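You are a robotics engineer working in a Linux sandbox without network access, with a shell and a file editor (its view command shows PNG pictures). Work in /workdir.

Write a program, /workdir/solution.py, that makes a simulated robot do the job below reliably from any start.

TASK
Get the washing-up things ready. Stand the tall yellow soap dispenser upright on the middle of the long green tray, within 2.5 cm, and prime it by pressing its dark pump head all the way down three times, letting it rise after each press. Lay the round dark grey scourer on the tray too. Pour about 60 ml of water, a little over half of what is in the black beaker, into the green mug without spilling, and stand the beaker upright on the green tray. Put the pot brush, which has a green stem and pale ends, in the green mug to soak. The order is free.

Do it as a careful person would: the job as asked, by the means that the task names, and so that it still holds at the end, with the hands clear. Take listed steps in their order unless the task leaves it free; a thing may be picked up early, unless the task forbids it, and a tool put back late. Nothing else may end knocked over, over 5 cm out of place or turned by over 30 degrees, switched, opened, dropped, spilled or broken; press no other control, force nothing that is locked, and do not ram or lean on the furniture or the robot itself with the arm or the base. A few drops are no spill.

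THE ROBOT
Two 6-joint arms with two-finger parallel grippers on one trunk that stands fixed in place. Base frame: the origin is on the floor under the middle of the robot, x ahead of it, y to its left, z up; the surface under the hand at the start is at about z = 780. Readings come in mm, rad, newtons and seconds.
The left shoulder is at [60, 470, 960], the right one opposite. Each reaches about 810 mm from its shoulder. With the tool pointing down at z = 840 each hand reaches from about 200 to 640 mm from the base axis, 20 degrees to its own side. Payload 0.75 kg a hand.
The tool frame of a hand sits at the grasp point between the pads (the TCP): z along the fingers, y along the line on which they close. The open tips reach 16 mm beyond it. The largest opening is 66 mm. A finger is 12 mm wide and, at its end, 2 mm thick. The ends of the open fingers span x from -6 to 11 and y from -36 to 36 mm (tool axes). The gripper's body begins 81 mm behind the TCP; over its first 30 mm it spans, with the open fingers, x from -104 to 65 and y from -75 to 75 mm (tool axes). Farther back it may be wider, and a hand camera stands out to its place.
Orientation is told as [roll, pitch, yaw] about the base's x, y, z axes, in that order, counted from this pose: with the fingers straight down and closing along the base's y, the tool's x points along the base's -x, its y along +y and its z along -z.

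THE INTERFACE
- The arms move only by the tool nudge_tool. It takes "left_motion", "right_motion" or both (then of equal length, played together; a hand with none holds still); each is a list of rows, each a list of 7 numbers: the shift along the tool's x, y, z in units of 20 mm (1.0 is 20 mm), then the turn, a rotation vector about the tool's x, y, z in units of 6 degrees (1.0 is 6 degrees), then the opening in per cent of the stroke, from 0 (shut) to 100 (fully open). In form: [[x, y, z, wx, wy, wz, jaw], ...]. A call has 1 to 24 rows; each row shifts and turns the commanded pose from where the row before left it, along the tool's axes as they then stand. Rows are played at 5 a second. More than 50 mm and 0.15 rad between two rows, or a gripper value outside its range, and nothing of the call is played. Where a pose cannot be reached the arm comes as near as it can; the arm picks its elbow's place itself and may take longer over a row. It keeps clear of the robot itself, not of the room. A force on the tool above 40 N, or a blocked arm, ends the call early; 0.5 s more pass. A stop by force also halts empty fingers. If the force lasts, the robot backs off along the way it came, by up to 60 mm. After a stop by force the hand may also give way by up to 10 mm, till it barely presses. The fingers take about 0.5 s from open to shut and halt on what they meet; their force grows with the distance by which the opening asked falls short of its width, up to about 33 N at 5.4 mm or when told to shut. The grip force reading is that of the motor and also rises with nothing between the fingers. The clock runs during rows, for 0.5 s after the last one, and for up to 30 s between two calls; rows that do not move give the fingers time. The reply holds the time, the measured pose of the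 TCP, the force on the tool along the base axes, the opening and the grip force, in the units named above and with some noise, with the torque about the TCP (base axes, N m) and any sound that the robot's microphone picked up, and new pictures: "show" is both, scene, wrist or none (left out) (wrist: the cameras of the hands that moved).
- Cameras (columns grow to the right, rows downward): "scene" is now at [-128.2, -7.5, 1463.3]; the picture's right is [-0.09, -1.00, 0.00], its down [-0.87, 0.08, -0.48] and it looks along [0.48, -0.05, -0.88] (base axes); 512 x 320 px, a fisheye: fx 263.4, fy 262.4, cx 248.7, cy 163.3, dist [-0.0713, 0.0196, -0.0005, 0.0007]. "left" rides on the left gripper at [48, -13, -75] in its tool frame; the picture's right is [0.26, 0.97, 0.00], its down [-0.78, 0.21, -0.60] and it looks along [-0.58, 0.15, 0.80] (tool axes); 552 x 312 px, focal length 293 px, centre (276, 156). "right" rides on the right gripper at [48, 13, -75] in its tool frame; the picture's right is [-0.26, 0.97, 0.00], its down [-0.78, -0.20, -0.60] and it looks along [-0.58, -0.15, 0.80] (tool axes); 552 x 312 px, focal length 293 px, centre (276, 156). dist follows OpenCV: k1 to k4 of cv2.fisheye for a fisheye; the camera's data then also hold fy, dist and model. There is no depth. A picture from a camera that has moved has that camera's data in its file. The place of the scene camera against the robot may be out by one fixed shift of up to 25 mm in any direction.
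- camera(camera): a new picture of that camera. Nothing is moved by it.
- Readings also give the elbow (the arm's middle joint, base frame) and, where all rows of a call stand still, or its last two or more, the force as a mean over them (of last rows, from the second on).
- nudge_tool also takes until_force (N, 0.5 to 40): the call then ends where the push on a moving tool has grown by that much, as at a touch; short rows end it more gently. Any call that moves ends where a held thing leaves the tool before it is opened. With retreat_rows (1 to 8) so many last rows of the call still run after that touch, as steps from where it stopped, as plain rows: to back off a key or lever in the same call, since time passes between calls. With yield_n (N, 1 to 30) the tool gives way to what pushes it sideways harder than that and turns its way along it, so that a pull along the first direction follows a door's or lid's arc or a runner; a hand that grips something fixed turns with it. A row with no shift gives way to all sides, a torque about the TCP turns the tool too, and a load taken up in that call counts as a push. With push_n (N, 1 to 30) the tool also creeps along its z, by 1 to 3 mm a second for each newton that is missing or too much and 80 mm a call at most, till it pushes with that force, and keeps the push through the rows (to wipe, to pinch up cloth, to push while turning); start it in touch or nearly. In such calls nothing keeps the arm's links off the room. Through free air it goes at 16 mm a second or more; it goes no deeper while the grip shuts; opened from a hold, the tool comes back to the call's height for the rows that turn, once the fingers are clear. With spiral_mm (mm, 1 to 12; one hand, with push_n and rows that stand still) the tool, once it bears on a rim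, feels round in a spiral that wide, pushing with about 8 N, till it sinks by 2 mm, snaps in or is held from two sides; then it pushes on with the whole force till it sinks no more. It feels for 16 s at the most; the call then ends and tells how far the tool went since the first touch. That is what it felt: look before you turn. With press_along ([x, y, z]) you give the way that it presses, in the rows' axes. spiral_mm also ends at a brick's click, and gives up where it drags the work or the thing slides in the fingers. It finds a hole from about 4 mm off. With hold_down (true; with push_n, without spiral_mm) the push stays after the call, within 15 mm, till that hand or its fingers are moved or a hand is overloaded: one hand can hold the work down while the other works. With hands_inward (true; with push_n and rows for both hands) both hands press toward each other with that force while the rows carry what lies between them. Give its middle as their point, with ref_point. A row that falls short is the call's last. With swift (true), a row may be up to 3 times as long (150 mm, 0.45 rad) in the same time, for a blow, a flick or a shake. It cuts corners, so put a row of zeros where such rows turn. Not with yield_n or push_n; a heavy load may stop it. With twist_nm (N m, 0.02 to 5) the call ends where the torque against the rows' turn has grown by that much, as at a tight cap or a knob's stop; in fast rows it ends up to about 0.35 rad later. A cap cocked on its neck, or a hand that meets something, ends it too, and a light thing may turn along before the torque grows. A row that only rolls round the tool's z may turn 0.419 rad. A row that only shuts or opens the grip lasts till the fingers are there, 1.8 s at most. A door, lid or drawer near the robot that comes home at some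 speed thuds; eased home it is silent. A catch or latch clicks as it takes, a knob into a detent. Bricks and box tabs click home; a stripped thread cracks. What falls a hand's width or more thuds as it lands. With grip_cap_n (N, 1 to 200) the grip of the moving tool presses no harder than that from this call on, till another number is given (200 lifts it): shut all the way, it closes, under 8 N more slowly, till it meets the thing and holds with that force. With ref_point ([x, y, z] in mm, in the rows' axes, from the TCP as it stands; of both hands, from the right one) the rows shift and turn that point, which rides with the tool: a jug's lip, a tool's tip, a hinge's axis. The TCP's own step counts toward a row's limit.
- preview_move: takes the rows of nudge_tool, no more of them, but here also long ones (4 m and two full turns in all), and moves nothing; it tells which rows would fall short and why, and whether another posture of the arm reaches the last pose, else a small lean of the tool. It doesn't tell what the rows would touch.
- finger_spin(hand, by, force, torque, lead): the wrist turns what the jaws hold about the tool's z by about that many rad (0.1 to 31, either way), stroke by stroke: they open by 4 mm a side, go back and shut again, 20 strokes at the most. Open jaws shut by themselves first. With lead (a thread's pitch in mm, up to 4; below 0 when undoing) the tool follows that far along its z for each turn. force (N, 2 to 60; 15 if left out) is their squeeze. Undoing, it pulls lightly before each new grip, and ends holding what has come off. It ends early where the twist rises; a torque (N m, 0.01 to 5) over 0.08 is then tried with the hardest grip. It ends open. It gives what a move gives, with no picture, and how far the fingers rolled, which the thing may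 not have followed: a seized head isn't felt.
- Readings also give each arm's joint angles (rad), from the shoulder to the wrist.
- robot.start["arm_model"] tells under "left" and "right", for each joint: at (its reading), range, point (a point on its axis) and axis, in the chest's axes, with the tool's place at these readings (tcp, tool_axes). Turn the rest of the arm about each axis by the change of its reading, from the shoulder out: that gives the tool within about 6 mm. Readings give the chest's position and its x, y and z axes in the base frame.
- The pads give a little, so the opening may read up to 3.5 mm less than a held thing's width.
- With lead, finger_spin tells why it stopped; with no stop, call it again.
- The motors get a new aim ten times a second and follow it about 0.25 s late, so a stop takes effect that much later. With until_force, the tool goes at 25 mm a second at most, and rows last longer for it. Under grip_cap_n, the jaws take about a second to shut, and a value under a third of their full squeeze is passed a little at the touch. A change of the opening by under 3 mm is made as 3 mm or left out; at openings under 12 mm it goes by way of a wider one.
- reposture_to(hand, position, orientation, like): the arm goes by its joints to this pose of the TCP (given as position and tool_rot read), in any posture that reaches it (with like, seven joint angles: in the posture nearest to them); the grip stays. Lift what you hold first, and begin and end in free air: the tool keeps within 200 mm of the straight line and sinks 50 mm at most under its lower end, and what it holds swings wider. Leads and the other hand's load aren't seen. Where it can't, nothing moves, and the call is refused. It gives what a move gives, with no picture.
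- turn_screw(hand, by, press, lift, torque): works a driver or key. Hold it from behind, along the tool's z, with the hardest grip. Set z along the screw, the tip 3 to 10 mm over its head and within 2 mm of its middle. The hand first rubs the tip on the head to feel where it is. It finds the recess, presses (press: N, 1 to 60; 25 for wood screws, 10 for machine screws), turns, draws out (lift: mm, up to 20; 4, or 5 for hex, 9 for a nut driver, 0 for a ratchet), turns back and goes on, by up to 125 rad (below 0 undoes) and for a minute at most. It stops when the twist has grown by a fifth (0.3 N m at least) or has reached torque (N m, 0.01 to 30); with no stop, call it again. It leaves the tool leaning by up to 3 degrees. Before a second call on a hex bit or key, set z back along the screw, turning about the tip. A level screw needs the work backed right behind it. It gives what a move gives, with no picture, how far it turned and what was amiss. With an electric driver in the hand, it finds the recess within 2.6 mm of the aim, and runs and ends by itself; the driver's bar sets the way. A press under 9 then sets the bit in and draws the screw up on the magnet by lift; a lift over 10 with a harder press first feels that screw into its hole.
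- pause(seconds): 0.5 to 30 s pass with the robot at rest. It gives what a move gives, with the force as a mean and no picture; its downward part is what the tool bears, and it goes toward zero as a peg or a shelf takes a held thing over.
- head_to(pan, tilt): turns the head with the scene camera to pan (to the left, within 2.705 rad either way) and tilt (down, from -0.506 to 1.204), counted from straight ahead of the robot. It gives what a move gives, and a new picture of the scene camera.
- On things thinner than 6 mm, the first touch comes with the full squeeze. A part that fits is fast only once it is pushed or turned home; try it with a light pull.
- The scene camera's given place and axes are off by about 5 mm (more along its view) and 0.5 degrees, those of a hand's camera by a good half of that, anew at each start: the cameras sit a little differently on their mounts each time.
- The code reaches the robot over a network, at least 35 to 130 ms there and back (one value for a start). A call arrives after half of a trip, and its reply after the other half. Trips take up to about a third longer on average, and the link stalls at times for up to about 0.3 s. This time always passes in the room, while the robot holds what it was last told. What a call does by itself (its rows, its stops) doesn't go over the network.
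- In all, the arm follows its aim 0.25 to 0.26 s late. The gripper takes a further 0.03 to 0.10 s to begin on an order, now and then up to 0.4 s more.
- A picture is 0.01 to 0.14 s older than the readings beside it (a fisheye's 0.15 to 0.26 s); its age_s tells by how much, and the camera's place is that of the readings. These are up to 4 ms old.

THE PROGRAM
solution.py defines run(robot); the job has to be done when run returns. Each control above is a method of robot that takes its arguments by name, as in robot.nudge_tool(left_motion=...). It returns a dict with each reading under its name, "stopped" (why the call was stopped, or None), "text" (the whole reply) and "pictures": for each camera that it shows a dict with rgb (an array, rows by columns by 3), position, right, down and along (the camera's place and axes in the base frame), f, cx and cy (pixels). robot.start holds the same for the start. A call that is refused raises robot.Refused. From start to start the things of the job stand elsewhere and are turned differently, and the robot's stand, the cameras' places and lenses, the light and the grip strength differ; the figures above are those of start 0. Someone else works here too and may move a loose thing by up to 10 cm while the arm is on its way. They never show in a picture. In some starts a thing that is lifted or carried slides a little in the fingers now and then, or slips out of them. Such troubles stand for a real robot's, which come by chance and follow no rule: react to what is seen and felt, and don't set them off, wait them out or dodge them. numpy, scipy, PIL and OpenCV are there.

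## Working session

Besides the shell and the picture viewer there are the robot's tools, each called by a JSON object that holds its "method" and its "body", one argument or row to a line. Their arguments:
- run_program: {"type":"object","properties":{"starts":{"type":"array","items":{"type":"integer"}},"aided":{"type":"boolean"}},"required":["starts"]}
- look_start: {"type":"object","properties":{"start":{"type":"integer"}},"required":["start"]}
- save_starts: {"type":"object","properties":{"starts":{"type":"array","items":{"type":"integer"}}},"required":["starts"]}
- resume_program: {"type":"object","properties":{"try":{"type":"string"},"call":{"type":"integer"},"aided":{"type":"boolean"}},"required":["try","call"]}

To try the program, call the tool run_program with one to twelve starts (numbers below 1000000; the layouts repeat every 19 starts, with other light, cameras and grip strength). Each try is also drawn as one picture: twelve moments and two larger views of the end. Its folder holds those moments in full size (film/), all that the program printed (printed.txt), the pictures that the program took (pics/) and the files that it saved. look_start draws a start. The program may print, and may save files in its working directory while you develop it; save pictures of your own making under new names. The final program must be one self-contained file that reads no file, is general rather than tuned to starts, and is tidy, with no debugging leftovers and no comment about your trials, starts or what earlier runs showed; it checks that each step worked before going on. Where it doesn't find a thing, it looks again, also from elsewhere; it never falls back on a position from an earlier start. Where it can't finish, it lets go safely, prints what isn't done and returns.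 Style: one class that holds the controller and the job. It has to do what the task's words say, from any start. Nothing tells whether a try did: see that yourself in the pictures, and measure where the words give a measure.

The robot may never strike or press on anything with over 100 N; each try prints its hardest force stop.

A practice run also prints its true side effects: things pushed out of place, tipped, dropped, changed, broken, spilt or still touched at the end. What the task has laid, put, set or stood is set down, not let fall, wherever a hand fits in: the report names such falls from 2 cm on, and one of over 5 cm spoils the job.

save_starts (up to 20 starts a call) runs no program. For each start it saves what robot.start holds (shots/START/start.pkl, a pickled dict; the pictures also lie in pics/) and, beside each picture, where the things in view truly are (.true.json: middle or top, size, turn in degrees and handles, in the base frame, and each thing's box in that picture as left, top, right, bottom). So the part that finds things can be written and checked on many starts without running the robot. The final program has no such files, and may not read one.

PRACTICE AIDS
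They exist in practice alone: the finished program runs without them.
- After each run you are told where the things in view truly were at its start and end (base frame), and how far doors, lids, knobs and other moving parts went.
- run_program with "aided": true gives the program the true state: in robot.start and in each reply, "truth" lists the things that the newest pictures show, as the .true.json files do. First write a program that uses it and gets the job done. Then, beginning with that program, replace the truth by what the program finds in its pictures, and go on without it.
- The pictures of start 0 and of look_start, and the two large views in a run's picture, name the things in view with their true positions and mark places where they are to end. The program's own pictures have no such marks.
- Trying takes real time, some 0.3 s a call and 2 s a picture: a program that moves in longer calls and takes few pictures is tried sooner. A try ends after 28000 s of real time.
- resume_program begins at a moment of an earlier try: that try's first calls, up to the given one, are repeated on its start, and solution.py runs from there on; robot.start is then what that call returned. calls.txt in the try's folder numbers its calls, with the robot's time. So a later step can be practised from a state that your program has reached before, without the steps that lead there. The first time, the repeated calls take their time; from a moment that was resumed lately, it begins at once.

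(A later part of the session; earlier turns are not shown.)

```bash
cd /workdir && cat src/p7_job.py dev/hlog.py
```

```text
    # Handling

    def check_hold(self, hand):
        """Make sure that the fingers still hold what they held."""
        name = self.held_by(hand)
        if name and self.readings[hand + "_width"] < 0.5 * GRASPS[name].width:
            self.settle(name, self.stance(name), 40)
            raise Setback(f"the {name} has slipped from the fingers")

    def travel(self, hand, goal):
        """Go to a posture by the safest route."""
        for _ in range(3):
            arrived = self.glide(hand, self.route(hand, goal), 18 if self.held_by(hand) else 32)
            self.check_hold(hand)
            if arrived:
                return
        raise Setback(f"the {hand} arm is held up")

    def park(self, hand):
        if np.abs(self.joints(hand) - self.rest_joints(hand)).max() > 0.15:
            self.travel(hand, self.rest_joints(hand))
        if self.arms[hand].jaw < 100:
            self.set_jaw(hand, OPENING)

    def inspect(self, hands, point, distance):
        """Look at a point with the hand that has the better view of it."""
        (cost, joints), hand = min(((self.viewpoint(hand, point, distance, 60 * DEG), hand) for hand in hands),
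                                   key=lambda choice: choice[0][0])
        if cost > HOPELESS:
            raise Setback("there is no place to look from")
        self.travel(hand, joints)
        return self.look(hand)

    def middle_of(self, name):
        return place_of(self.stance(name)) + [0, 0, HEIGHT[name] / 2]

    def confirm(self, name, busy):
        """See where a thing is now, if need be with the hand that is not busy."""
        if name not in self.look("scene").seen:
            seen = self.inspect([OTHER[busy]], self.middle_of(name), 380).seen
            self.park(OTHER[busy])
            if name not in seen:
                raise Setback(f"the {name} is not to be seen")

    def pick_up(self, plan):
        hand, name = plan.hand, plan.name
        self.travel(hand, plan.ready)
        seen = self.look("scene").seen + self.look(hand).seen
        moved = place_of(self.stance(name)) - plan.origin
        if name not in seen or np.linalg.norm(moved) > 15:
            raise Setback(f"the {name} is no longer where it was")
        grasp = shift(moved) @ plan.grasp
        self.move_to(hand, grasp @ shift(0, 0, -32), pace=10, within=1.5)
        self.move_to(hand, grasp, pace=7, within=3)
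        if abs(self.set_jaw(hand, 0) - GRASPS[name].width) > 6:
            self.set_jaw(hand, OPENING)
            self.move_to(hand, grasp @ shift(0, 0, -STAND_OFF), pace=10)
            raise Setback(f"the {name} is not between the fingers")
        grip = np.linalg.inv(self.tool(hand)) @ self.stance(name)
        off_centre = transform(grip, np.array([[0, 0, GRASPS[name].height]]))[0, Y]
        self.things[name].hand, self.things[name].grip = hand, shift(0, -off_centre, 0) @ grip
        self.move_to(hand, shift(0, 0, LIFT) @ self.tool(hand), pace=9, free=False)
        self.check_hold(hand)

    def hold_of(self, hand):
        """The tool's pose on what it holds, in a frame at the foot whose x is the tool's azimuth."""
        hold = np.linalg.inv(self.things[self.held_by(hand)].grip)
        return turn(Z, np.arctan2(hold[X, Y], hold[Y, Y])) @ hold

    def hover(self, hand, base, stops_for):
        """Carry what is held to the best of some stops, again if the base has been moved: (stops, option)."""
        for _ in range(3):
            stops, before = stops_for(), place_of(self.stance(base))
            cost, _, option = self.choose([stops], self.joints(hand))
            if cost > HOPELESS:
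                raise Setback(f"the {hand} hand cannot get to the {base}")
            self.travel(hand, stops.joints[0, option, 0])
            self.confirm(base, hand)
            if np.linalg.norm(place_of(self.stance(base)) - before) < 8:
                return stops, option
        raise Setback(f"the {base} does not stay in its place")

    def put_down(self, hand, goal):
        """Carry what is held to goal(), lower it till it stands, and let go."""
        name = self.held_by(hand)
        stops, option = self.hover(hand, "mug" if name == "brush" else "tray", lambda: self.stops_at(
            hand, name, self.hold_of(hand)[None], goal(), self.layout()))
        above, standing = stops.poses[0, option, :2]
        correction = shift(goal() - place_of(standing @ self.things[name].grip))
        self.move_to(hand, correction @ above, within=2)
        self.move_to(hand, shift(0, 0, 28) @ correction @ standing, pace=8, free=False)
        self.check_hold(hand)
        height = place_of(self.stance(name))[Z] - goal()[Z]
        commands, stalls = [self.arms[hand].command], 0
        for sunk, lag, went in self.sink(hand, 4, height + 32):
            commands.append(self.arms[hand].command)
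            stalls = stalls + 1 if went < 1.6 else 0
            if stalls >= 2 and lag > 8:
                break
        else:
            self.check_hold(hand)
            raise Setback(f"the {name} has not come to stand")
        self.send(hand, commands[-3:-2])
        self.let_go(hand)

    def let_go(self, hand):
        name = self.held_by(hand)
        self.settle(name, self.stance(name), 4)
        self.set_jaw(hand, GRASPS[name].free)
        self.move_to(hand, self.tool(hand) @ shift(0, 0, -STAND_OFF), pace=9, free=False)

    def pour(self, hand, in_beaker):
        """Tip the held beaker over the mug, briskly so that the water does not cling, and right it again."""
        stops, option = self.hover(hand, "mug", lambda: self.stops_to_pour(hand, self.hold_of(hand)[None], self.layout()))
        mug, hold = place_of(self.stance("mug")), turn(Z, -stops.sides[option]) @ self.hold_of(hand)

        def path(tilts, gap=POUR_GAP):
            joints = self.follow(hand, pouring(mug, stops.headings[option], tilts, gap) @ hold, self.joints(hand))
            if joints is None:
                raise Setback("the beaker cannot be tipped here")
            return joints

        low = brim_tilt(in_beaker) - 9 * DEG
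        high = brim_tilt(in_beaker - PORTION + self.in_mug) + POUR_LEAD
        self.glide(hand, path(np.linspace(0, low, 10)), 9)
        self.move_to(hand, pouring(mug, stops.headings[option], low, POUR_GAP) @ hold, pace=8, within=2)
        self.check_hold(hand)
        down = np.r_[np.arange(high, low, -4 * DEG)[::-1], [high] * 3]
        up = np.arange(high - 7 * DEG, low - 7 * DEG, -7 * DEG)
        brisk = path(np.r_[down, up], POUR_GAP + np.r_[0 * down, 0 * up + 6])
        self.pours, self.in_mug, self.gauged = self.pours + 1, PORTION, False
        self.send(hand, self.commands_for(hand, self.joints(hand), brisk), swift=True)
        self.glide(hand, path(np.linspace(low - 8 * DEG, 0, 8), POUR_GAP + 6), 12)
        self.check_hold(hand)

    def bring(self, plan, goal):
        """Move a thing to goal(), and pour from it on the way if that is the plan."""
        hand, name = plan.hand, plan.name
        self.inspect([hand], goal() + [0, 0, 30], 360)
        view = self.inspect([hand], self.middle_of(name), 270)
        in_beaker = self.water_in(view, name) if plan.pour else 0
        plan = self.plan_move(name, goal(), self.layout(), plan.pour, [hand])
        if plan.cost > HOPELESS or in_beaker is None:
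            raise Setback(f"the {name} cannot be taken as planned")
        self.pick_up(plan)
        if plan.pour:
            self.pour(hand, in_beaker)
        self.put_down(hand, goal)

    def press(self, hand, touch):
        """Press the pump head down till it stops, and let it rise."""
        self.move_to(hand, shift(0, 0, 14) @ touch, pace=8, within=2)
        height, bottomed = place_of(self.tool(hand) - touch)[Z], False
        for sunk, lag, went in self.sink(hand, 8, 120):
            bottomed = lag > 40 and went < 1.2
            if bottomed or sunk - height > PUMP_TRAVEL + 14:
                break
        depth = place_of(touch - self.tool(hand))[Z]
        self.move_to(hand, shift(0, 0, 28) @ touch, pace=8, free=False)
        if not bottomed or depth < PUMP_TRAVEL / 2:
            raise Setback("the pump head has not gone down")
        self.presses += 1

    def prime(self):
        hand = self.plan_press(self.layout()).hand
        self.inspect([hand], self.middle_of("dispenser"), 330)
        plan = self.plan_press(self.layout(), [hand])
        if plan.cost > HOPELESS:
            raise Setback("the pump head is out of reach")
        self.set_jaw(hand, 0)
        self.travel(hand, plan.ready)
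        self.confirm("dispenser", hand)
        moved = place_of(self.stance("dispenser")) - plan.origin
        if np.linalg.norm(moved) > 10:
            raise Setback("the dispenser is no longer where it was")
        while self.presses < PRESSES:
            self.press(hand, shift(moved) @ plan.touch)

    # The job

    def must_pour(self):
        return self.in_mug < PORTION - 12 and self.pours < 3 and not self.in_place("brush")

    def in_place(self, name):
        base = "mug" if name == "brush" else "tray"
        if not {name, base} <= set(self.standing()):
            return False
        point = place_of(self.stance(name))
        if name == "dispenser":
            return np.linalg.norm((point - place_of(self.stance(base)))[:2]) < 18
        return self.rests_on(base, point, 8 if name == "brush" else 24)

    def undone(self):
        jobs = [f"the {name} is not in its place" for name in GRASPS if not self.in_place(name)]
        if abs(self.in_mug - PORTION) > 12:
            jobs.append(f"the mug holds about {self.in_mug:.0f} ml")
        if self.presses < PRESSES:
            jobs.append(f"the pump has been pressed {self.presses} times")
        return jobs

    def seek(self, name):
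        """Look for a thing with the hands' cameras: where it was, and then all over the table."""
        thing = self.things[name]
        points = [self.middle_of(name)] * thing.found + [np.array([440, y, TABLE]) for y in (0, 250, -250)]
        for number, point in enumerate(points):
            view = self.inspect(HANDS, point, 450 if number else 330)
            self.park(view.camera)
            if name in view.seen:
                return
            thing.found = False

    def take_stock(self):
        """With both arms out of the way, see where everything is and how much water the mug holds."""
        seen = self.look("scene").seen
        for name in PARTS:
            if name not in seen:
                self.seek(name)
        if not self.gauged and self.things["mug"].found:
            view = self.inspect(HANDS, self.middle_of("mug"), 240)
            self.park(view.camera)
            water = self.water_in(view, "mug")
            self.in_mug, self.gauged = self.in_mug if water is None else water, True

    def next_step(self):
        """Do the next piece of the job; tell whether there was one."""
        layout = self.layout()
        if "tray" not in layout:
            raise Setback("the tray is not to be seen")
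        todo = frozenset(name for name in GRASPS if name in layout and (name != "brush" or "mug" in layout)
                         and (not self.in_place(name) or name == "beaker" and self.must_pour()))
        if not todo:
            if self.presses >= PRESSES or not self.in_place("dispenser"):
                return False
            self.prime()
            return True
        taken = [side for side in (1, -1) for name in {"beaker", "scourer"} & set(layout) if self.in_place(name)
                 and np.linalg.norm(place_of(layout[name]) - self.goal_of(name, layout, side)) < TRAY_END]
        (_, plan), side = min(((self.plan_order(todo, layout, side, {}), side) for side in taken[:1] or (1, -1)),
                              key=lambda choice: choice[0][0])
        if plan.cost < HOPELESS:
            self.bring(plan, lambda: self.goal_of(plan.name, self.layout(), side))
        else:
            first, spot = self.plan_relay(plan.name, self.goal_of(plan.name, layout, side), layout, plan.pour)
            self.bring(first, lambda: spot)
        return True

    def clear_hands(self):
        """Stand whatever is held on a free spot, and bring both arms to rest."""
        for hand in HANDS:
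            name = self.held_by(hand)
            if name:
                layout = self.layout()
                spots = self.free_spots(name, layout)
                costs = [self.choose([self.stops_at(hand, name, self.hold_of(hand)[None], spot, layout)], self.joints(hand))[0]
                         + np.linalg.norm(spot - place_of(self.stance(name))) / 200 for spot in spots]
                self.put_down(hand, lambda: spots[np.argmin(costs)])
            self.park(hand)

    def get_ready(self):
        """Rest the arms, turn the head to the table, and let all three cameras see it."""
        for hand in HANDS:
            self.wake(hand)
        self.readings = self.robot.head_to(pan=0.0, tilt=HEAD_TILT)
        self.look("scene")
        for hand in HANDS:
            self.inspect([hand], np.array([460, 70 * SIDE[hand], TABLE + 20]), 470)
            self.park(hand)

    def run(self):
        self.get_ready()
        for _ in range(MOST_ROUNDS):
            try:
                self.clear_hands()
                self.take_stock()
                if not self.next_step():
                    break
            except Setback as setback:
                print(f"Trying again: {setback}.")
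        print("Not done: " + "; ".join(self.undone()) + "." if self.undone() else "All is done.")


def run(robot):
    WashingUp(robot).run()


# ---- development wrapper (logs, pictures); not part of the final program
import pickle, time, traceback, os
np.set_printoptions(precision=1, suppress=True, linewidth=220)
TN={'soap dispenser':'dispenser','sponge tray':'tray','tea mug':'mug','beaker':'beaker','pot brush':'brush','steel scourer':'scourer','soap pump':'pump'}
class Spy:
    def __init__(s,robot): s.r=robot; s.start=robot.start; s.Refused=robot.Refused; s.calls=[]; s.truth={}; s.n=0; s.see(robot.start)
    def see(s,rep):
        for t in rep.get('truth',[]):
            if t['name'] in TN: s.truth[TN[t['name']]]=t
    def __getattr__(s,k):
        def f(**kw):
            rep=getattr(s.r,k)(**kw); s.n+=1; s.see(rep); s.last=rep
            s.calls.append((k,kw,{a:b for a,b in rep.items() if a not in('pictures',)}))
            if rep.get('stopped') or any('out of reach' in a for a in rep): LOG('  STOP',rep.get('stopped'),[a for a in rep if 'out of reach' in a]); NOTE.append(f"stop@{s.n}:{str(rep.get('stopped'))[:60]}")
            snd=[l for l in rep.get('text','').split('\n') if 'sound' in l or 'heard' in l]
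            if snd: LOG('  SOUND',snd); NOTE.append(f'sound@{s.n}')
            return rep
        return f
LINES=[]; NOTE=[]; W=[None]
def LOG(*a): LINES.append(f'{W[0].robot.n:3d} '+' '.join(f'{x:.1f}' if isinstance(x,float) else str(x) for x in a))
def tpos(t,n):
    c=np.array(t['centre'][:2],float); y=t['yaw']*DEG
    return c-15*np.array([np.cos(y),np.sin(y)])*(n=='mug')
def overlay(w,view):
    im=np.uint8(255*(view.rgb[...,::-1]/255)**.75).copy(); cam=w.camera_pose(view,w.state)
    e=np.uint8(view.owner==6); im[(e-cv2.erode(e,None))>0]=(0,0,255)
    for n in w.things:
        if not w.things[n].found: continue
        for use in('find','turn'):
            for col,P,N,m in w.outline(view,cam,n,w.stance(n),use,70):
                u,d=project(view,cam,P)
                for p,v in zip(u,w.in_sight(view,n,u,d)):
                    if v: im[int(p[1]+.5),int(p[0]+.5)]=(255,255,0) if n in view.seen else (255,0,255)
    return im
class Dev(WashingUp):
    def look(s,camera):
        before={n:place_of(s.stance(n)) for n in s.standing()}
        v=super().look(camera); cam=s.camera_pose(v,s.state); T=s.robot.truth
        sc=' '.join('%s%s%.2f/%.1f'%(n[:3],' ' if n in v.seen else '!',*m) for n in s.standing() for m in [s.match(v,cam,n,s.stance(n))] if m[1]>.2)
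        mv=[f'{n} {place_of(s.stance(n))-before[n]}' for n in before if np.linalg.norm(place_of(s.stance(n))-before[n])>9]
        err=''
        if all(n in T for n in PARTS) and all(s.things[n].found for n in PARTS):
            E={n:place_of(s.stance(n))[:2]-tpos(T[n],n) for n in PARTS}; m=np.median(list(E.values()),0); err=' | '+' '.join(f'{n[:3]}{e-m}' for n,e in E.items() if np.linalg.norm(e-m)>4 or s.things[n].hand)
        LOG('look',camera,sc,err,*(['MOVED',mv] if mv else []))
        os.makedirs('ov',exist_ok=True); cv2.imwrite(f'ov/{s.robot.n:03d}_{camera}.jpg',overlay(s,v),[1,92])
        s.pics.append((s.robot.n,camera,s.robot.last,s.readings,s.state.copy(),s.doubt.copy(),{n:dict(vars(t)) for n,t in s.things.items()}))
        return v
    def water_in(s,v,n):
        r=super().water_in(v,n); LOG('water',n,r); NOTE.append(f'{n} {r and round(r,1)}ml'); return r
    def glide(s,hand,path,pace,free=True):
        r=super().glide(hand,path,pace,free); m=place_of(s.tool(hand)-s.pose_at(hand,path[-1]))
        LOG(' glide',hand[0],len(path),'at',place_of(s.tool(hand)).round(),'miss',m,'q',(s.joints(hand)/DEG).round(),'w',s.readings[hand+'_width']); return r
    def sink(s,hand,step,reach):
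        p=place_of(s.tool(hand)); o=[]
        try:
            for x in super().sink(hand,step,reach): o.append(round(float(x[2]),1)); yield x
        finally: LOG(' sink',o,'drift',place_of(s.tool(hand))-p,'z',float(place_of(s.stance(s.held_by(hand)))[2]-TABLE-s.state[SLOT['table']][0]) if s.held_by(hand) else '','F',s.readings[hand+'_force'])
    def set_jaw(s,hand,w):
        r=super().set_jaw(hand,w); LOG(' jaw',hand[0],w,r); return r
def wrap(k):
    def f(s,*a):
        d=[(f'{x.name if hasattr(x,"name") else ""} {x.hand} cost {x.cost:.1f} dip {np.arcsin(-x.grasp[2,2])/DEG:.0f}' if isinstance(x,SimpleNamespace) else x) for x in a if isinstance(x,(str,float,SimpleNamespace))]
        LOG(k.upper(),*d)
        if k=='bring': NOTE.append(a[0].name[:3]+a[0].hand[0].upper())
        try: return getattr(WashingUp,k)(s,*a)
        except Setback as e: LOG('SETBACK in',k,e); raise
    setattr(Dev,k,f)
for k in('bring','pick_up','put_down','pour','press','prime','seek','confirm','let_go','take_stock'): wrap(k)
def run(robot):
    w=W[0]=Dev(Spy(robot)); w.pics=[]; t0=time.process_time()
    try: w.run()
    except Exception: LOG(traceback.format_exc()); print(traceback.format_exc()[-600:])
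    finally:
        print(*NOTE,f'calls {w.robot.n} t {w.readings["t"]:.0f} cpu {time.process_time()-t0:.0f}')
        open('log.txt','w').write('\n'.join(LINES)+'\n'); pickle.dump((w.robot.calls,w.pics),open('log.pkl','wb'))
```

{"method": "run_program", "body": {
  "starts": [1,2,3,4,5,6],
  "aided": true
}}

```text
start 1: the program ran to its end; ended at 335 s after 215 calls; force stops 0; side effects: none; picture: runs/018_start1/film.png
truly, at the start (base frame, mm): soap dispenser middle [534.0, 292.0, 887.0], turned -13.0 degrees; sponge tray middle [613.0, 61.0, 788.0], turned 80.0 degrees; soap pump middle [530.0, 275.0, 1024.0], slid to -0.0 (shut 0.0, open 14.0); steel scourer middle [538.0, -259.0, 793.0], turned 155.0 degrees; beaker middle [483.0, 196.0, 823.0], turned -26.0 degrees; tea mug middle [390.0, 22.0, 828.0], turned 136.0 degrees; pot brush middle [412.0, -193.0, 839.0], turned 36.0 degrees; floor fan vanes middle [62.0, -736.0, 990.0], turned to 0.0 degrees (shut 0.0, open 180.0)
truly, at the end (base frame, mm): soap dispenser middle [612.0, 57.0, 891.0], turned -32.0 degrees; sponge tray middle [613.0, 61.0, 788.0], turned 80.0 degrees; soap pump middle [603.0, 43.0, 1028.0], slid to -0.0 (shut 0.0, open 14.0); steel scourer middle [600.0, -8.0, 797.0], turned 132.0 degrees; beaker middle [627.0, 132.0, 827.0], turned -36.0 degrees; tea mug middle [391.0, 23.0, 828.0], turned 136.0 degrees; pot brush middle [400.0, 14.0, 843.0], turned 54.0 degrees; water jug middle [450.0, 510.0, 845.0], turned -90.0 degrees; floor fan vanes middle [62.0, -736.0, 990.0], turned to 0.0 degrees (shut 0.0, open 180.0)
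truly, parts that move: soap pump slides from 0 (shut) to 14 (open) mm: -0 at the start, -0 to 14 on the way, -0 at the end; floor fan vanes turns from 0 (shut) to 180 (open) degrees: 0 at the start, 0 to 0 on the way, 0 at the end; cartridge lock lever slides from 0 (shut) to 28 (open) mm: 27.7 at the start, 27.7 to 27.7 on the way, 27.7 at the end; table stove knob turns from 0 (shut) to 150 (open) degrees: 0 at the start, 0 to 0 on the way, 0 at the end; rice cooker cook key slides from 0 (shut) to 2 (open) mm: -0 at the start, -0 to -0 on the way, -0 at the end; cartridge cover turns from 0 (shut) to 115 (open) degrees: -0 at the start, -0 to -0 on the way, -0 at the end; rice cooker lid turns from 0 (shut) to 100 (open) degrees: -0 at the start, -0 to -0 on the way, -0 at the end
Trying again: the scourer is no longer where it was.
All is done.
beaL beaker 111.1ml mug 57.9ml disL bruR scoR scoR calls 215 t 334 cpu 20

start 2: the program ran to its end; ended at 320 s after 217 calls; force stops 1, the hardest at 40 N; side effects: none; picture: runs/018_start2/film.png
truly, at the start (base frame, mm): soap dispenser middle [421.0, 154.0, 887.0], turned 80.0 degrees; sponge tray middle [550.0, -9.0, 788.0], turned 86.0 degrees; soap pump middle [438.0, 151.0, 1024.0], slid to -0.0 (shut 0.0, open 14.0); steel scourer middle [463.0, -291.0, 793.0], turned 89.0 degrees; beaker middle [410.0, 256.0, 823.0], turned -70.0 degrees; tea mug middle [319.0, 13.0, 828.0], turned -152.0 degrees; pot brush middle [394.0, -124.0, 839.0], turned 177.0 degrees; water jug middle [350.0, 460.0, 845.0], turned -90.0 degrees; rice measure middle [540.0, 520.0, 815.0], turned -90.0 degrees; steel rice bowl middle [545.0, 385.0, 808.0], turned -90.0 degrees
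truly, at the end (base frame, mm): soap dispenser middle [547.0, -10.0, 891.0], turned 76.0 degrees; sponge tray middle [551.0, -9.0, 788.0], turned 86.0 degrees; soap pump middle [564.0, -14.0, 1028.0], slid to -0.0 (shut 0.0, open 14.0); steel scourer middle [541.0, -78.0, 797.0], turned 93.0 degrees; beaker middle [556.0, 64.0, 827.0], turned -53.0 degrees; tea mug middle [319.0, 13.0, 828.0], turned -152.0 degrees; pot brush middle [336.0, 23.0, 843.0], turned -144.0 degrees; water jug middle [350.0, 460.0, 845.0], turned -90.0 degrees; rice measure middle [540.0, 520.0, 815.0], turned -90.0 degrees
truly, parts that move: soap pump slides from 0 (shut) to 14 (open) mm: -0 at the start, -0 to 14 on the way, -0 at the end; table stove knob turns from 0 (shut) to 150 (open) degrees: 0 at the start, 0 to 0 on the way, 0 at the end; cartridge lock lever slides from 0 (shut) to 28 (open) mm: 27.7 at the start, 27.7 to 27.7 on the way, 27.7 at the end; cartridge cover turns from 0 (shut) to 115 (open) degrees: -0 at the start, -0 to -0 on the way, -0 at the end; rice cooker cook key slides from 0 (shut) to 2 (open) mm: -0 at the start, -0 to -0 on the way, -0 at the end; sesame mill crank turns from 0 (shut) to 360 (open) degrees: -0 at the start, -0 to -0 on the way, -0 at the end; rice cooker lid turns from 0 (shut) to 100 (open) degrees: -0 at the start, -0 to -0 on the way, -0 at the end
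Trying again: the right hand is held up.
All is done.
scoR stop@26:stopped in row 2 (right hand): the force on the tool passed  scoR disL beaL beaker 111.8ml mug 57.4ml bruR calls 217 t 320 cpu 20

start 3: the program ran to its end; ended at 662 s after 373 calls; force stops 5, the hardest at 46 N; side effects: table bowl was pushed out of place; table bowl is still touched; picture: runs/018_start3/film.png
truly, at the start (base frame, mm): soap dispenser middle [565.0, 284.0, 887.0], turned 19.0 degrees; sponge tray middle [630.0, 60.0, 788.0], turned 79.0 degrees; soap pump middle [571.0, 268.0, 1024.0], slid to -0.0 (shut 0.0, open 14.0); steel scourer middle [490.0, -185.0, 793.0], turned -165.0 degrees; beaker middle [348.0, 230.0, 823.0], turned -21.0 degrees; tea mug middle [334.0, 21.0, 828.0], turned 146.0 degrees; pot brush middle [304.0, -181.0, 839.0], turned -110.0 degrees; floor fan vanes middle [12.0, -686.0, 990.0], turned to 0.0 degrees (shut 0.0, open 180.0); small pot middle [400.0, -700.0, 818.0], turned -90.0 degrees
truly, at the end (base frame, mm): soap dispenser middle [631.0, 57.0, 891.0], turned 3.0 degrees; sponge tray middle [630.0, 60.0, 788.0], turned 79.0 degrees; soap pump middle [632.0, 39.0, 1028.0], slid to -0.0 (shut 0.0, open 14.0); beaker middle [650.0, 133.0, 827.0], turned -35.0 degrees; tea mug middle [332.0, 21.0, 828.0], turned 146.0 degrees; pot brush middle [342.0, 16.0, 843.0], turned -120.0 degrees; steel rice bowl middle [509.0, 510.0, 808.0], turned -94.0 degrees; rice measure middle [590.0, 620.0, 815.0], turned -90.0 degrees; water jug middle [400.0, 560.0, 845.0], turned -90.0 degrees; rice cooker middle [835.0, 530.0, 857.0], turned -90.0 degrees; rice cooker lid middle [839.0, 530.0, 955.0], turned to -0.0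 degrees (shut 0.0, open 100.0); floor fan vanes middle [12.0, -686.0, 990.0], turned to 0.0 degrees (shut 0.0, open 180.0); small pot middle [400.0, -700.0, 818.0], turned -90.0 degrees
truly, parts that move: soap pump slides from 0 (shut) to 14 (open) mm: -0 at the start, -0 to 14 on the way, -0 at the end; floor fan vanes turns from 0 (shut) to 180 (open) degrees: 0 at the start, 0 to 0 on the way, 0 at the end; cartridge lock lever slides from 0 (shut) to 28 (open) mm: 27.7 at the start, 27.7 to 27.7 on the way, 27.7 at the end; table stove knob turns from 0 (shut) to 150 (open) degrees: 0 at the start, 0 to 0 on the way, 0 at the end; cartridge cover turns from 0 (shut) to 115 (open) degrees: -0 at the start, -0 to -0 on the way, -0 at the end; rice cooker lid turns from 0 (shut) to 100 (open) degrees: -0 at the start, -0 to -0 on the way, -0 at the end; rice cooker cook key slides from 0 (shut) to 2 (open) mm: -0 at the start, -0 to -0 on the way, -0 at the end; sesame mill crank turns from 0 (shut) to 360 (open) degrees: -0 at the start, -0 to -0 on the way, -0 at the end
Trying again: the scourer is not between the fingers.
Trying again: the right hand is held up.
Trying again: the right hand is held up.
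Trying again: the scourer is not between the fingers.
Trying again: the scourer is not between the fingers.
Trying again: the scourer is not between the fingers.
Trying again: the scourer is not between the fingers.
Trying again: the scourer is no longer where it was.
Trying again: the scourer is no longer where it was.
Trying again: the scourer is no longer where it was.
Trying again: the scourer is no longer where it was.
Trying again: the scourer is no longer where it was.
Not done: the scourer is not in its place.
beaL beaker 113.4ml mug 53.7ml disL bruR scoR scoR stop@159:stopped in row 5 (right hand): the force on the tool passed  scoR scoR stop@198:stopped in row 1 (right hand): the force on the tool passed  scoR stop@220:stopped in row 1 (right hand): the force on the tool passed  stop@222:None scoR stop@241:stopped in row 1 (right hand): the force on the tool passed  scoR stop@265:stopped in row 1 (right hand): the force on the tool passed  scoL scoL scoL scoL stop@363:None scoL calls 373 t 661 cpu 44

start 4: the program ran to its end; ended at 1059 s after 637 calls; force stops 0; side effects: none; picture: runs/018_start4/film.png
truly, at the start (base frame, mm): soap dispenser middle [534.0, 330.0, 887.0], turned -63.0 degrees; sponge tray middle [635.0, 58.0, 788.0], turned 76.0 degrees; soap pump middle [518.0, 322.0, 1024.0], slid to -0.0 (shut 0.0, open 14.0); steel scourer middle [533.0, -248.0, 793.0], turned -135.0 degrees; beaker middle [376.0, 106.0, 823.0], turned -91.0 degrees; tea mug middle [449.0, -15.0, 828.0], turned -159.0 degrees; pot brush middle [459.0, -135.0, 839.0], turned 164.0 degrees; floor fan vanes middle [12.0, -736.0, 990.0], turned to 0.0 degrees (shut 0.0, open 180.0)
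truly, at the end (base frame, mm): soap dispenser middle [633.0, 51.0, 891.0], turned -71.0 degrees; sponge tray middle [635.0, 58.0, 788.0], turned 76.0 degrees; soap pump middle [616.0, 45.0, 1028.0], slid to -0.0 (shut 0.0, open 14.0); steel scourer middle [533.0, -248.0, 793.0], turned -135.0 degrees; beaker middle [654.0, 132.0, 827.0], turned -121.0 degrees; tea mug middle [449.0, -15.0, 828.0], turned -159.0 degrees; pot brush middle [459.0, -135.0, 839.0], turned 164.0 degrees; table stove knob middle [736.0, -35.0, 822.0], turned to 0.0 degrees (shut 0.0, open 150.0); table stove middle [880.0, 97.0, 837.0], turned -90.0 degrees; cartridge cover middle [880.0, -27.0, 870.0], turned to -0.0 degrees (shut 0.0, open 115.0); chilli pouch middle [630.0, -190.0, 790.0], turned 0.0 degrees; steel rice bowl middle [595.0, 435.0, 808.0], turned -90.0 degrees; floor fan vanes middle [12.0, -736.0, 990.0], turned to 0.0 degrees (shut 0.0, open 180.0); long spoon middle [745.0, -198.0, 783.0], turned -90.0 degrees
truly, parts that move: soap pump slides from 0 (shut) to 14 (open) mm: -0 at the start, -0 to -0 on the way, -0 at the end; floor fan vanes turns from 0 (shut) to 180 (open) degrees: 0 at the start, 0 to 0 on the way, 0 at the end; cartridge lock lever slides from 0 (shut) to 28 (open) mm: 27.7 at the start, 27.7 to 27.7 on the way, 27.7 at the end; table stove knob turns from 0 (shut) to 150 (open) degrees: 0 at the start, 0 to 0 on the way, 0 at the end; rice cooker cook key slides from 0 (shut) to 2 (open) mm: -0 at the start, -0 to -0 on the way, -0 at the end; cartridge cover turns from 0 (shut) to 115 (open) degrees: -0 at the start, -0 to -0 on the way, -0 at the end; rice cooker lid turns from 0 (shut) to 100 (open) degrees: -0 at the start, -0 to -0 on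 the way, -0 at the end; sesame mill crank turns from 0 (shut) to 360 (open) degrees: -0 at the start, -0 to -0 on the way, -0 at the end
Trying again: the mug is not to be seen.
Trying again: the mug is not to be seen.
Trying again: the mug is not to be seen.
Trying again: the mug is not to be seen.
Trying again: the mug is not to be seen.
Trying again: the mug is not to be seen.
Trying again: the mug is not to be seen.
Trying again: the mug is not to be seen.
Trying again: the mug is not to be seen.
Trying again: the mug is not to be seen.
Trying again: the mug is not to be seen.
Trying again: the mug is not to be seen.
Trying again: the mug is not to be seen.
Trying again: the mug is not to be seen.
Not done: the brush is not in its place; the scourer is not in its place; the pump has been pressed 0 times.
beaL beaker 111.8ml beaL beaker 111.1ml beaL beaker 110.9ml beaL beaker 111.0ml beaL beaker 110.9ml beaL beaker 111.1ml beaL beaker 110.8ml beaL beaker 110.8ml beaL beaker 110.9ml beaL beaker 111.0ml beaL beaker 111.4ml beaL beaker 111.0ml beaL beaker 110.8ml beaL beaker 111.2ml beaL beaker 111.2ml mug 58.1ml disL calls 637 t 1059 cpu 72

start 5: the program ran to its end; ended at 365 s after 231 calls; force stops 0; side effects: spilled 19 ml or g; something was spilt; picture: runs/018_start5/film.png
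truly, at the start (base frame, mm): soap dispenser middle [403.0, 175.0, 887.0], turned 6.0 degrees; sponge tray middle [554.0, -5.0, 788.0], turned 95.0 degrees; soap pump middle [405.0, 158.0, 1024.0], slid to -0.0 (shut 0.0, open 14.0); steel scourer middle [486.0, -334.0, 793.0], turned -69.0 degrees; beaker middle [414.0, 62.0, 823.0], turned -56.0 degrees; tea mug middle [292.0, -113.0, 828.0], turned -59.0 degrees; pot brush middle [391.0, -152.0, 839.0], turned -151.0 degrees; water jug middle [350.0, 410.0, 845.0], turned -90.0 degrees; rice measure middle [540.0, 470.0, 815.0], turned -90.0 degrees
truly, at the end (base frame, mm): soap dispenser middle [548.0, -13.0, 891.0], turned 2.0 degrees; sponge tray middle [555.0, -4.0, 788.0], turned 95.0 degrees; soap pump middle [548.0, -30.0, 1028.0], slid to -0.0 (shut 0.0, open 14.0); steel scourer middle [563.0, -74.0, 797.0], turned -61.0 degrees; beaker middle [547.0, 68.0, 827.0], turned -29.0 degrees; tea mug middle [274.0, -115.0, 828.0], turned -63.0 degrees; pot brush middle [268.0, -99.0, 843.0], turned -120.0 degrees; water jug middle [350.0, 410.0, 845.0], turned -90.0 degrees; rice measure middle [540.0, 470.0, 815.0], turned -90.0 degrees
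truly, parts that move: soap pump slides from 0 (shut) to 14 (open) mm: -0 at the start, -0 to 14 on the way, -0 at the end; table stove knob turns from 0 (shut) to 150 (open) degrees: 0 at the start, 0 to 0 on the way, 0 at the end; cartridge lock lever slides from 0 (shut) to 28 (open) mm: 27.7 at the start, 27.7 to 27.7 on the way, 27.7 at the end; cartridge cover turns from 0 (shut) to 115 (open) degrees: -0 at the start, -0 to -0 on the way, -0 at the end; rice cooker cook key slides from 0 (shut) to 2 (open) mm: -0 at the start, -0 to -0 on the way, -0 at the end; rice cooker lid turns from 0 (shut) to 100 (open) degrees: -0 at the start, -0 to -0 on the way, -0 at the end
All is done.
scoR disL beaL beaker 112.1ml mug 27.1ml beaL beaker 67.7ml mug 53.8ml bruR calls 231 t 365 cpu 22

start 6: the program ran to its end; ended at 367 s after 218 calls; force stops 37, the hardest at 40 N; side effects: soap pump is still touched; picture: runs/018_start6/film.png
truly, at the start (base frame, mm): soap dispenser middle [538.0, 203.0, 887.0], turned 102.0 degrees; sponge tray middle [604.0, -16.0, 788.0], turned -122.0 degrees; soap pump middle [555.0, 207.0, 1024.0], slid to -0.0 (shut 0.0, open 14.0); steel scourer middle [515.0, -206.0, 793.0], turned -158.0 degrees; beaker middle [305.0, 133.0, 823.0], turned -55.0 degrees; tea mug middle [415.0, 42.0, 828.0], turned -74.0 degrees; pot brush middle [403.0, -257.0, 839.0], turned 153.0 degrees
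truly, at the end (base frame, mm): soap dispenser middle [574.0, 19.0, 904.0], turned 103.0 degrees; sponge tray middle [600.0, -13.0, 788.0], turned -124.0 degrees; soap pump middle [592.0, 19.0, 1040.0], slid to -0.0 (shut 0.0, open 14.0); steel scourer middle [561.0, -73.0, 797.0], turned -164.0 degrees; beaker middle [643.0, 46.0, 827.0], turned -63.0 degrees; tea mug middle [416.0, 43.0, 828.0], turned -75.0 degrees; pot brush middle [415.0, 61.0, 843.0], turned -147.0 degrees; table stove knob middle [736.0, -85.0, 822.0], turned to 0.0 degrees (shut 0.0, open 150.0); chilli pouch middle [630.0, -240.0, 790.0], turned 0.0 degrees; cartridge cover middle [880.0, -77.0, 870.0], turned to -0.0 degrees (shut 0.0, open 115.0); table stove middle [880.0, 47.0, 837.0], turned -90.0 degrees; long spoon middle [745.0, -248.0, 783.0], turned -90.0 degrees; steel rice bowl middle [595.0, 385.0, 808.0], turned -90.0 degrees
truly, parts that move: soap pump slides from 0 (shut) to 14 (open) mm: -0 at the start, -0 to -0 on the way, -0 at the end; cartridge lock lever slides from 0 (shut) to 28 (open) mm: 27.7 at the start, 27.7 to 27.7 on the way, 27.7 at the end; table stove knob turns from 0 (shut) to 150 (open) degrees: 0 at the start, 0 to 0 on the way, 0 at the end; cartridge cover turns from 0 (shut) to 115 (open) degrees: -0 at the start, -0 to -0 on the way, -0 at the end; rice cooker cook key slides from 0 (shut) to 2 (open) mm: -0 at the start, -0 to -0 on the way, -0 at the end; rice cooker lid turns from 0 (shut) to 100 (open) degrees: -0 at the start, -0 to -0 on the way, -0 at the end; sesame mill crank turns from 0 (shut) to 360 (open) degrees: -0 at the start, -0 to -0 on the way, -0 at the end
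 on the tool passed i stop@146:stopped in row 4 (left hand): the force on the tool passed i stop@147:stopped in row 4 (left hand): the force on the tool passed i stop@148:stopped in row 4 (left hand): the force on the tool passed i stop@149:stopped in row 4 (left hand): the force on the tool passed i stop@150:stopped in row 4 (left hand): the force on the tool passed i stop@151:stopped in row 6 (left hand): the force on the tool passed i stop@152:stopped in row 4 (left hand): the force on the tool passed i stop@153:stopped in row 8 (left hand): the force on the tool passed i stop@154:stopped in row 4 (left hand): the force on the tool passed i stop@155:stopped in row 4 (left hand): the force on the tool passed i stop@156:stopped in row 4 (left hand): the force on the tool passed i stop@157:stopped in row 4 (left hand): the force on the tool passed i stop@158:stopped in row 4 (left hand): the force on the tool passed i stop@159:stopped in row 4 (left hand): the force on the tool passed i stop@160:stopped in row 4 (left hand): the force on the tool passed i stop@161:stopped in row 4 (left hand): the force on the tool passed i stop@162:stopped in row 4 (left hand): the force on the tool passed i stop@163:stopped in row 4 (left hand): the force on the tool passed i stop@164:stopped in row 6 (left hand): the force on the tool passed i stop@165:stopped in row 4 (left hand): the force on the tool passed i stop@166:stopped in row 4 (left hand): the force on the tool passed i stop@167:stopped in row 4 (left hand): the force on the tool passed i stop@168:stopped in row 4 (left hand): the force on the tool passed i stop@169:stopped in row 4 (left hand): the force on the tool passed i stop@170:stopped in row 4 (left hand): the force on the tool passed i disL stop@207:stopped in row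 2 (left hand): the force on the tool passed i stop@210:stopped in row 5 (left hand): the force on the tool passed i stop@211:stopped in row 4 (left hand): the force on the tool passed i stop@212:stopped in row 4 (left hand): the force on the tool passed i stop@213:stopped in row 4 (left hand): the force on the tool passed i stop@214:stopped in row 4 (left hand): the force on the tool passed i stop@215:stopped in row 4 (left hand): the force on the tool passed i stop@216:stopped in row 4 (left hand): the force on the tool passed i stop@217:stopped in row 4 (left hand): the force on the tool passed i stop@218:stopped in row 4 (left hand): the force on the tool passed i calls 218 t 367 cpu 29
```

```bash
cd /workdir; grep -n "" runs/018_start6/log.txt | sed -n '60,135p' | cut -c1-220
```

```text
60: 63  glide r 2 at [ 346. -227.  932.] miss [-1.   0.2  0.1] q [ 66.  12. 118. -63.  71. 124.] w 66.1
61: 64 look scene tra 0.97/0.8 dis 0.95/1.0 mug 0.72/1.0 bea 0.40/1.0  | 
62: 65 look right bru 0.40/0.4  | 
63: 66  glide r 3 at [ 372. -241.  914.] miss [ 0.3 -1.4  0.6] q [ 62.  15. 119. -67.  66. 126.] w 66.1
64: 67  glide r 1 at [ 371. -241.  912.] miss [-0.6 -1.4 -1.1] q [ 62.  15. 119. -67.  66. 126.] w 66.1
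65: 68  glide r 1 at [ 371. -241.  912.] miss [-0.6 -1.9 -1.3] q [ 62.  15. 119. -67.  66. 126.] w 66.1
66: 69  glide r 1 at [ 371. -240.  914.] miss [-0.8 -0.2  0.5] q [ 62.  15. 119. -67.  67. 126.] w 66.1
67: 70  glide r 3 at [ 396. -250.  898.] miss [1.1 1.3 3. ] q [ 58.  17. 119. -71.  62. 128.] w 66.1
68: 71  glide r 1 at [ 394. -253.  894.] miss [-0.2 -1.2 -0.8] q [ 58.  18. 119. -70.  62. 128.] w 66.1
69: 72  jaw r 0 15.0
70: 73  glide r 4 at [ 394. -254.  937.] miss [-0.3 -0.5 -1.6] q [ 58.  12. 118. -67.  65. 120.] w 15.0
71: 73 PUT_DOWN right
72: 75  glide r 3 at [ 401.   56. 1017.] miss [-1.5 -0.1 -0.7] q [ 65.  28.  74. -49.  38.  58.] w 14.7
73: 75 CONFIRM mug right
74: 76 look scene dis 0.93/1.0 mug 0.62/0.7  | bru[-1.3 -5.6]
75: 77  glide r 1 at [ 403.   57. 1016.] miss [-0.   0.1 -1.5] q [ 65.  28.  75. -50.  37.  59.] w 14.7
76: 78  glide r 8 at [404.  57. 928.] miss [1.  0.4 2.4] q [ 65.  34.  82. -67.  29.  79.] w 14.7
77: 87  sink [3.8, 1.9, 3.3, 4.3, 3.9, 2.8, 4.2, 0.2, 0.3] drift [  2.7   1.4 -24.8] z 9.7 F [-0.9, 0.9, 9.6]
78: 88 LET_GO right
79: 89  jaw r 40 39.9
80: 90  glide r 6 at [361.  29. 942.] miss [0.6 1.8 4. ] q [ 69.  26.  94. -75.  30.  90.] w 39.9
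81: 92  glide r 1 at [ 289. -470. 1179.] miss [-0.6  0.4 -1. ] q [  1. -19.  87.  -3. 114.  -1.] w 39.9
82: 93  jaw r 66.0 65.8
83: 93 TAKE_STOCK
84: 94 look scene tra 0.98/0.8 dis 0.96/1.0 mug 0.65/0.9 bea 0.36/1.0 bru 0.45/0.5 sco 0.93/1.0  | bru[ 4.2 -2. ]
85: 94 BRING scourer right cost 0.2 dip 70
86: 95  glide r 1 at [ 438. -132. 1054.] miss [ 1.6 -0.8  0.8] q [ 42.  32.  45.  -3. 102.   1.] w 65.8
87: 96 look right tra 0.82/0.9 mug 0.37/0.3 bea 0.31/1.0 sco 0.96/0.7  | 
88: 97  glide r 1 at [ 429. -229.  955.] miss [ 1.7 -0.6 -0.4] q [34. 17. 88. -3. 73.  1.] w 65.8
89: 98 look right tra 0.84/0.4 bea 0.23/0.4 sco 0.92/1.0  | bru[ 3.5 -2.5]
90: 98 PICK_UP scourer right cost 0.2 dip 70
91: 99  glide r 1 at [ 488. -218.  869.] miss [ 0.5 -1.4  2.9] q [31. 23. 98. -3. 38. -2.] w 65.8
92:100 look scene tra 0.97/0.8 dis 0.96/1.0 mug 0.67/0.9 bea 0.37/1.0 bru 0.45/0.5  | bru[ 6.9 -1.2]
93:101 look right tra!0.65/0.2 sco 0.75/0.7  | bru[ 6.7 -1.3]
94:102  glide r 4 at [ 495. -212.  834.] miss [-2.  -0.6 -1.7] q [31. 29. 97. -3. 35. -2.] w 65.8
95:103  glide r 1 at [ 498. -210.  836.] miss [0.9 1.  0.8] q [31. 29. 96. -3. 35. -2.] w 65.8
96:104  glide r 1 at [ 497. -211.  835.] miss [ 0.2  0.5 -0.2] q [31. 29. 97. -3. 35. -2.] w 65.8
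97:105  glide r 3 at [ 506. -207.  806.] miss [-0.1 -2.   0.8] q [31. 34. 95. -3. 32. -2.] w 65.8
98:106  jaw r 0 52.8
99:107  glide r 4 at [ 507. -208.  852.] miss [ 0.6 -1.   0.9] q [31. 29. 93. -3. 38. -2.] w 52.8
100:107 PUT_DOWN right
101:108  glide r 1 at [554. -76. 854.] miss [-1.   1.3 -0.8] q [40. 52. 50. -8. 59. 13.] w 52.8
102:108 CONFIRM tray right
103:109 look scene tra 0.97/0.5 dis 0.94/1.0 mug 0.66/0.8 bea 0.40/1.0 bru 0.36/0.5  | bru[ 7.6 -1.3] sco[-0.8 -1. ]
104:110  glide r 1 at [554. -77. 853.] miss [-1.   0.5 -1.5] q [41. 52. 50. -8. 59. 14.] w 52.8
105:111  glide r 2 at [554. -78. 839.] miss [-0.5  0.   0.8] q [40. 53. 52. -8. 57. 14.] w 52.8
106:121  sink [3.3, 3.9, 4.9, 4.0, 2.7, 4.0, 3.9, 1.3, 0.4, 0.2] drift [  3.2   1.9 -28.6] z 4.3 F [1.8, 1.1, 11.2]
107:122 LET_GO right
108:123  jaw r 63 62.6
109:124  glide r 6 at [536. -87. 870.] miss [1.2 0.7 2.7] q [41. 45. 60. -9. 55. 15.] w 62.6
110:125  glide r 1 at [ 291. -470. 1178.] miss [ 0.7 -0.1 -1.7] q [  0. -19.  87.  -3. 112.  -2.] w 62.6
111:126  jaw r 66.0 65.8
112:126 TAKE_STOCK
113:127 look scene tra 0.95/0.7 dis 0.95/1.0 mug 0.64/0.9 bea 0.45/1.0 bru 0.30/0.5 sco 0.63/1.0  | bru[ 8.6 -0.7]
114:127 BRING dispenser left cost 0.0 dip 3
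115:128  glide l 1 at [ 418.   95. 1090.] miss [-0.2  1.2 -0.3] q [48. 30. 42. -4. 96.  3.] w 65.8
116:129 look left tra 0.98/0.7 dis 0.82/0.6 bea 0.25/0.8 sco 0.85/1.0  | bru[ 8.4 -0.7]
117:130  glide l 1 at [ 450.  229. 1069.] miss [ 2.3 -0.7  0.4] q [33. 19. 62. -3. 94.  1.] w 65.8
118:131 look left tra!0.60/0.2 dis 0.93/1.0 mug 0.64/0.3 bea 0.31/0.7 bru 0.23/0.3  | bru[ 8.2 -0.4]
119:131 PICK_UP dispenser left cost 0.0 dip 3
120:133  glide l 2 at [492. 255. 989.] miss [-1.4 -1.7 -0.5] q [ 11.  15. 127. -55. -63.  28.] w 65.8
121:134 look scene tra 0.96/0.7 dis 0.93/0.9 mug 0.65/0.9 bea 0.46/1.0 bru 0.39/0.5 sco 0.54/1.0  | bru[ 8.4 -0.4]
122:135 look left   | bru[ 8.4 -0.4]
123:136  glide l 3 at [514. 230. 988.] miss [ 0.9 -0.4  0.8] q [ 15.  18. 121. -52. -59.  28.] w 65.8
124:137  glide l 3 at [533. 205. 986.] miss [ 0.7 -0.1 -0. ] q [ 18.  22. 115. -50. -56.  28.] w 65.8
125:138  jaw l 0 22.4
126:139  glide l 4 at [ 532.  204. 1023.] miss [-2.2 -0.3 -6. ] q [ 18.  17. 114. -54. -52.  35.] w 22.4
127:139 PUT_DOWN left
128:140  glide l 3 at [ 599.  -14. 1022.] miss [  0.4   0.7 -10.7] q [ 39.  44.  66. -50. -25.  43.] w 21.7
129:140 CONFIRM tray left
130:141 look scene tra 0.92/0.6 mug 0.67/0.9 bea 0.25/0.3 bru 0.43/0.5 sco 0.63/1.0  | dis[3.5 2.3] bru[9.7 1. ]
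131:142  glide l 1 at [ 600.  -15. 1025.] miss [ 1.  -0.1 -8.2] q [ 39.  44.  66. -51. -24.  44.] w 21.7
132:143  glide l 1 at [ 599.  -16. 1028.] miss [ 0.7 -0.5 -5.5] q [ 39.  44.  65. -50. -25.  43.] w 21.7
133:144   STOP stopped in row 2 (left hand): the force on the tool passed its limit at 40 N (the readings are from after the stop); the commanded pose is now the measured one []
134:144  glide l 1 at [ 598.  -16. 1026.] miss [-0.1 -0.7 -6.9] q [ 39.  44.  66. -50. -25.  43.] w 21.7
135:145   STOP stopped in row 3 (left hand): the force on the tool passed its limit at 40 N (the readings are from after the stop); the commanded pose is now the measured one []
```

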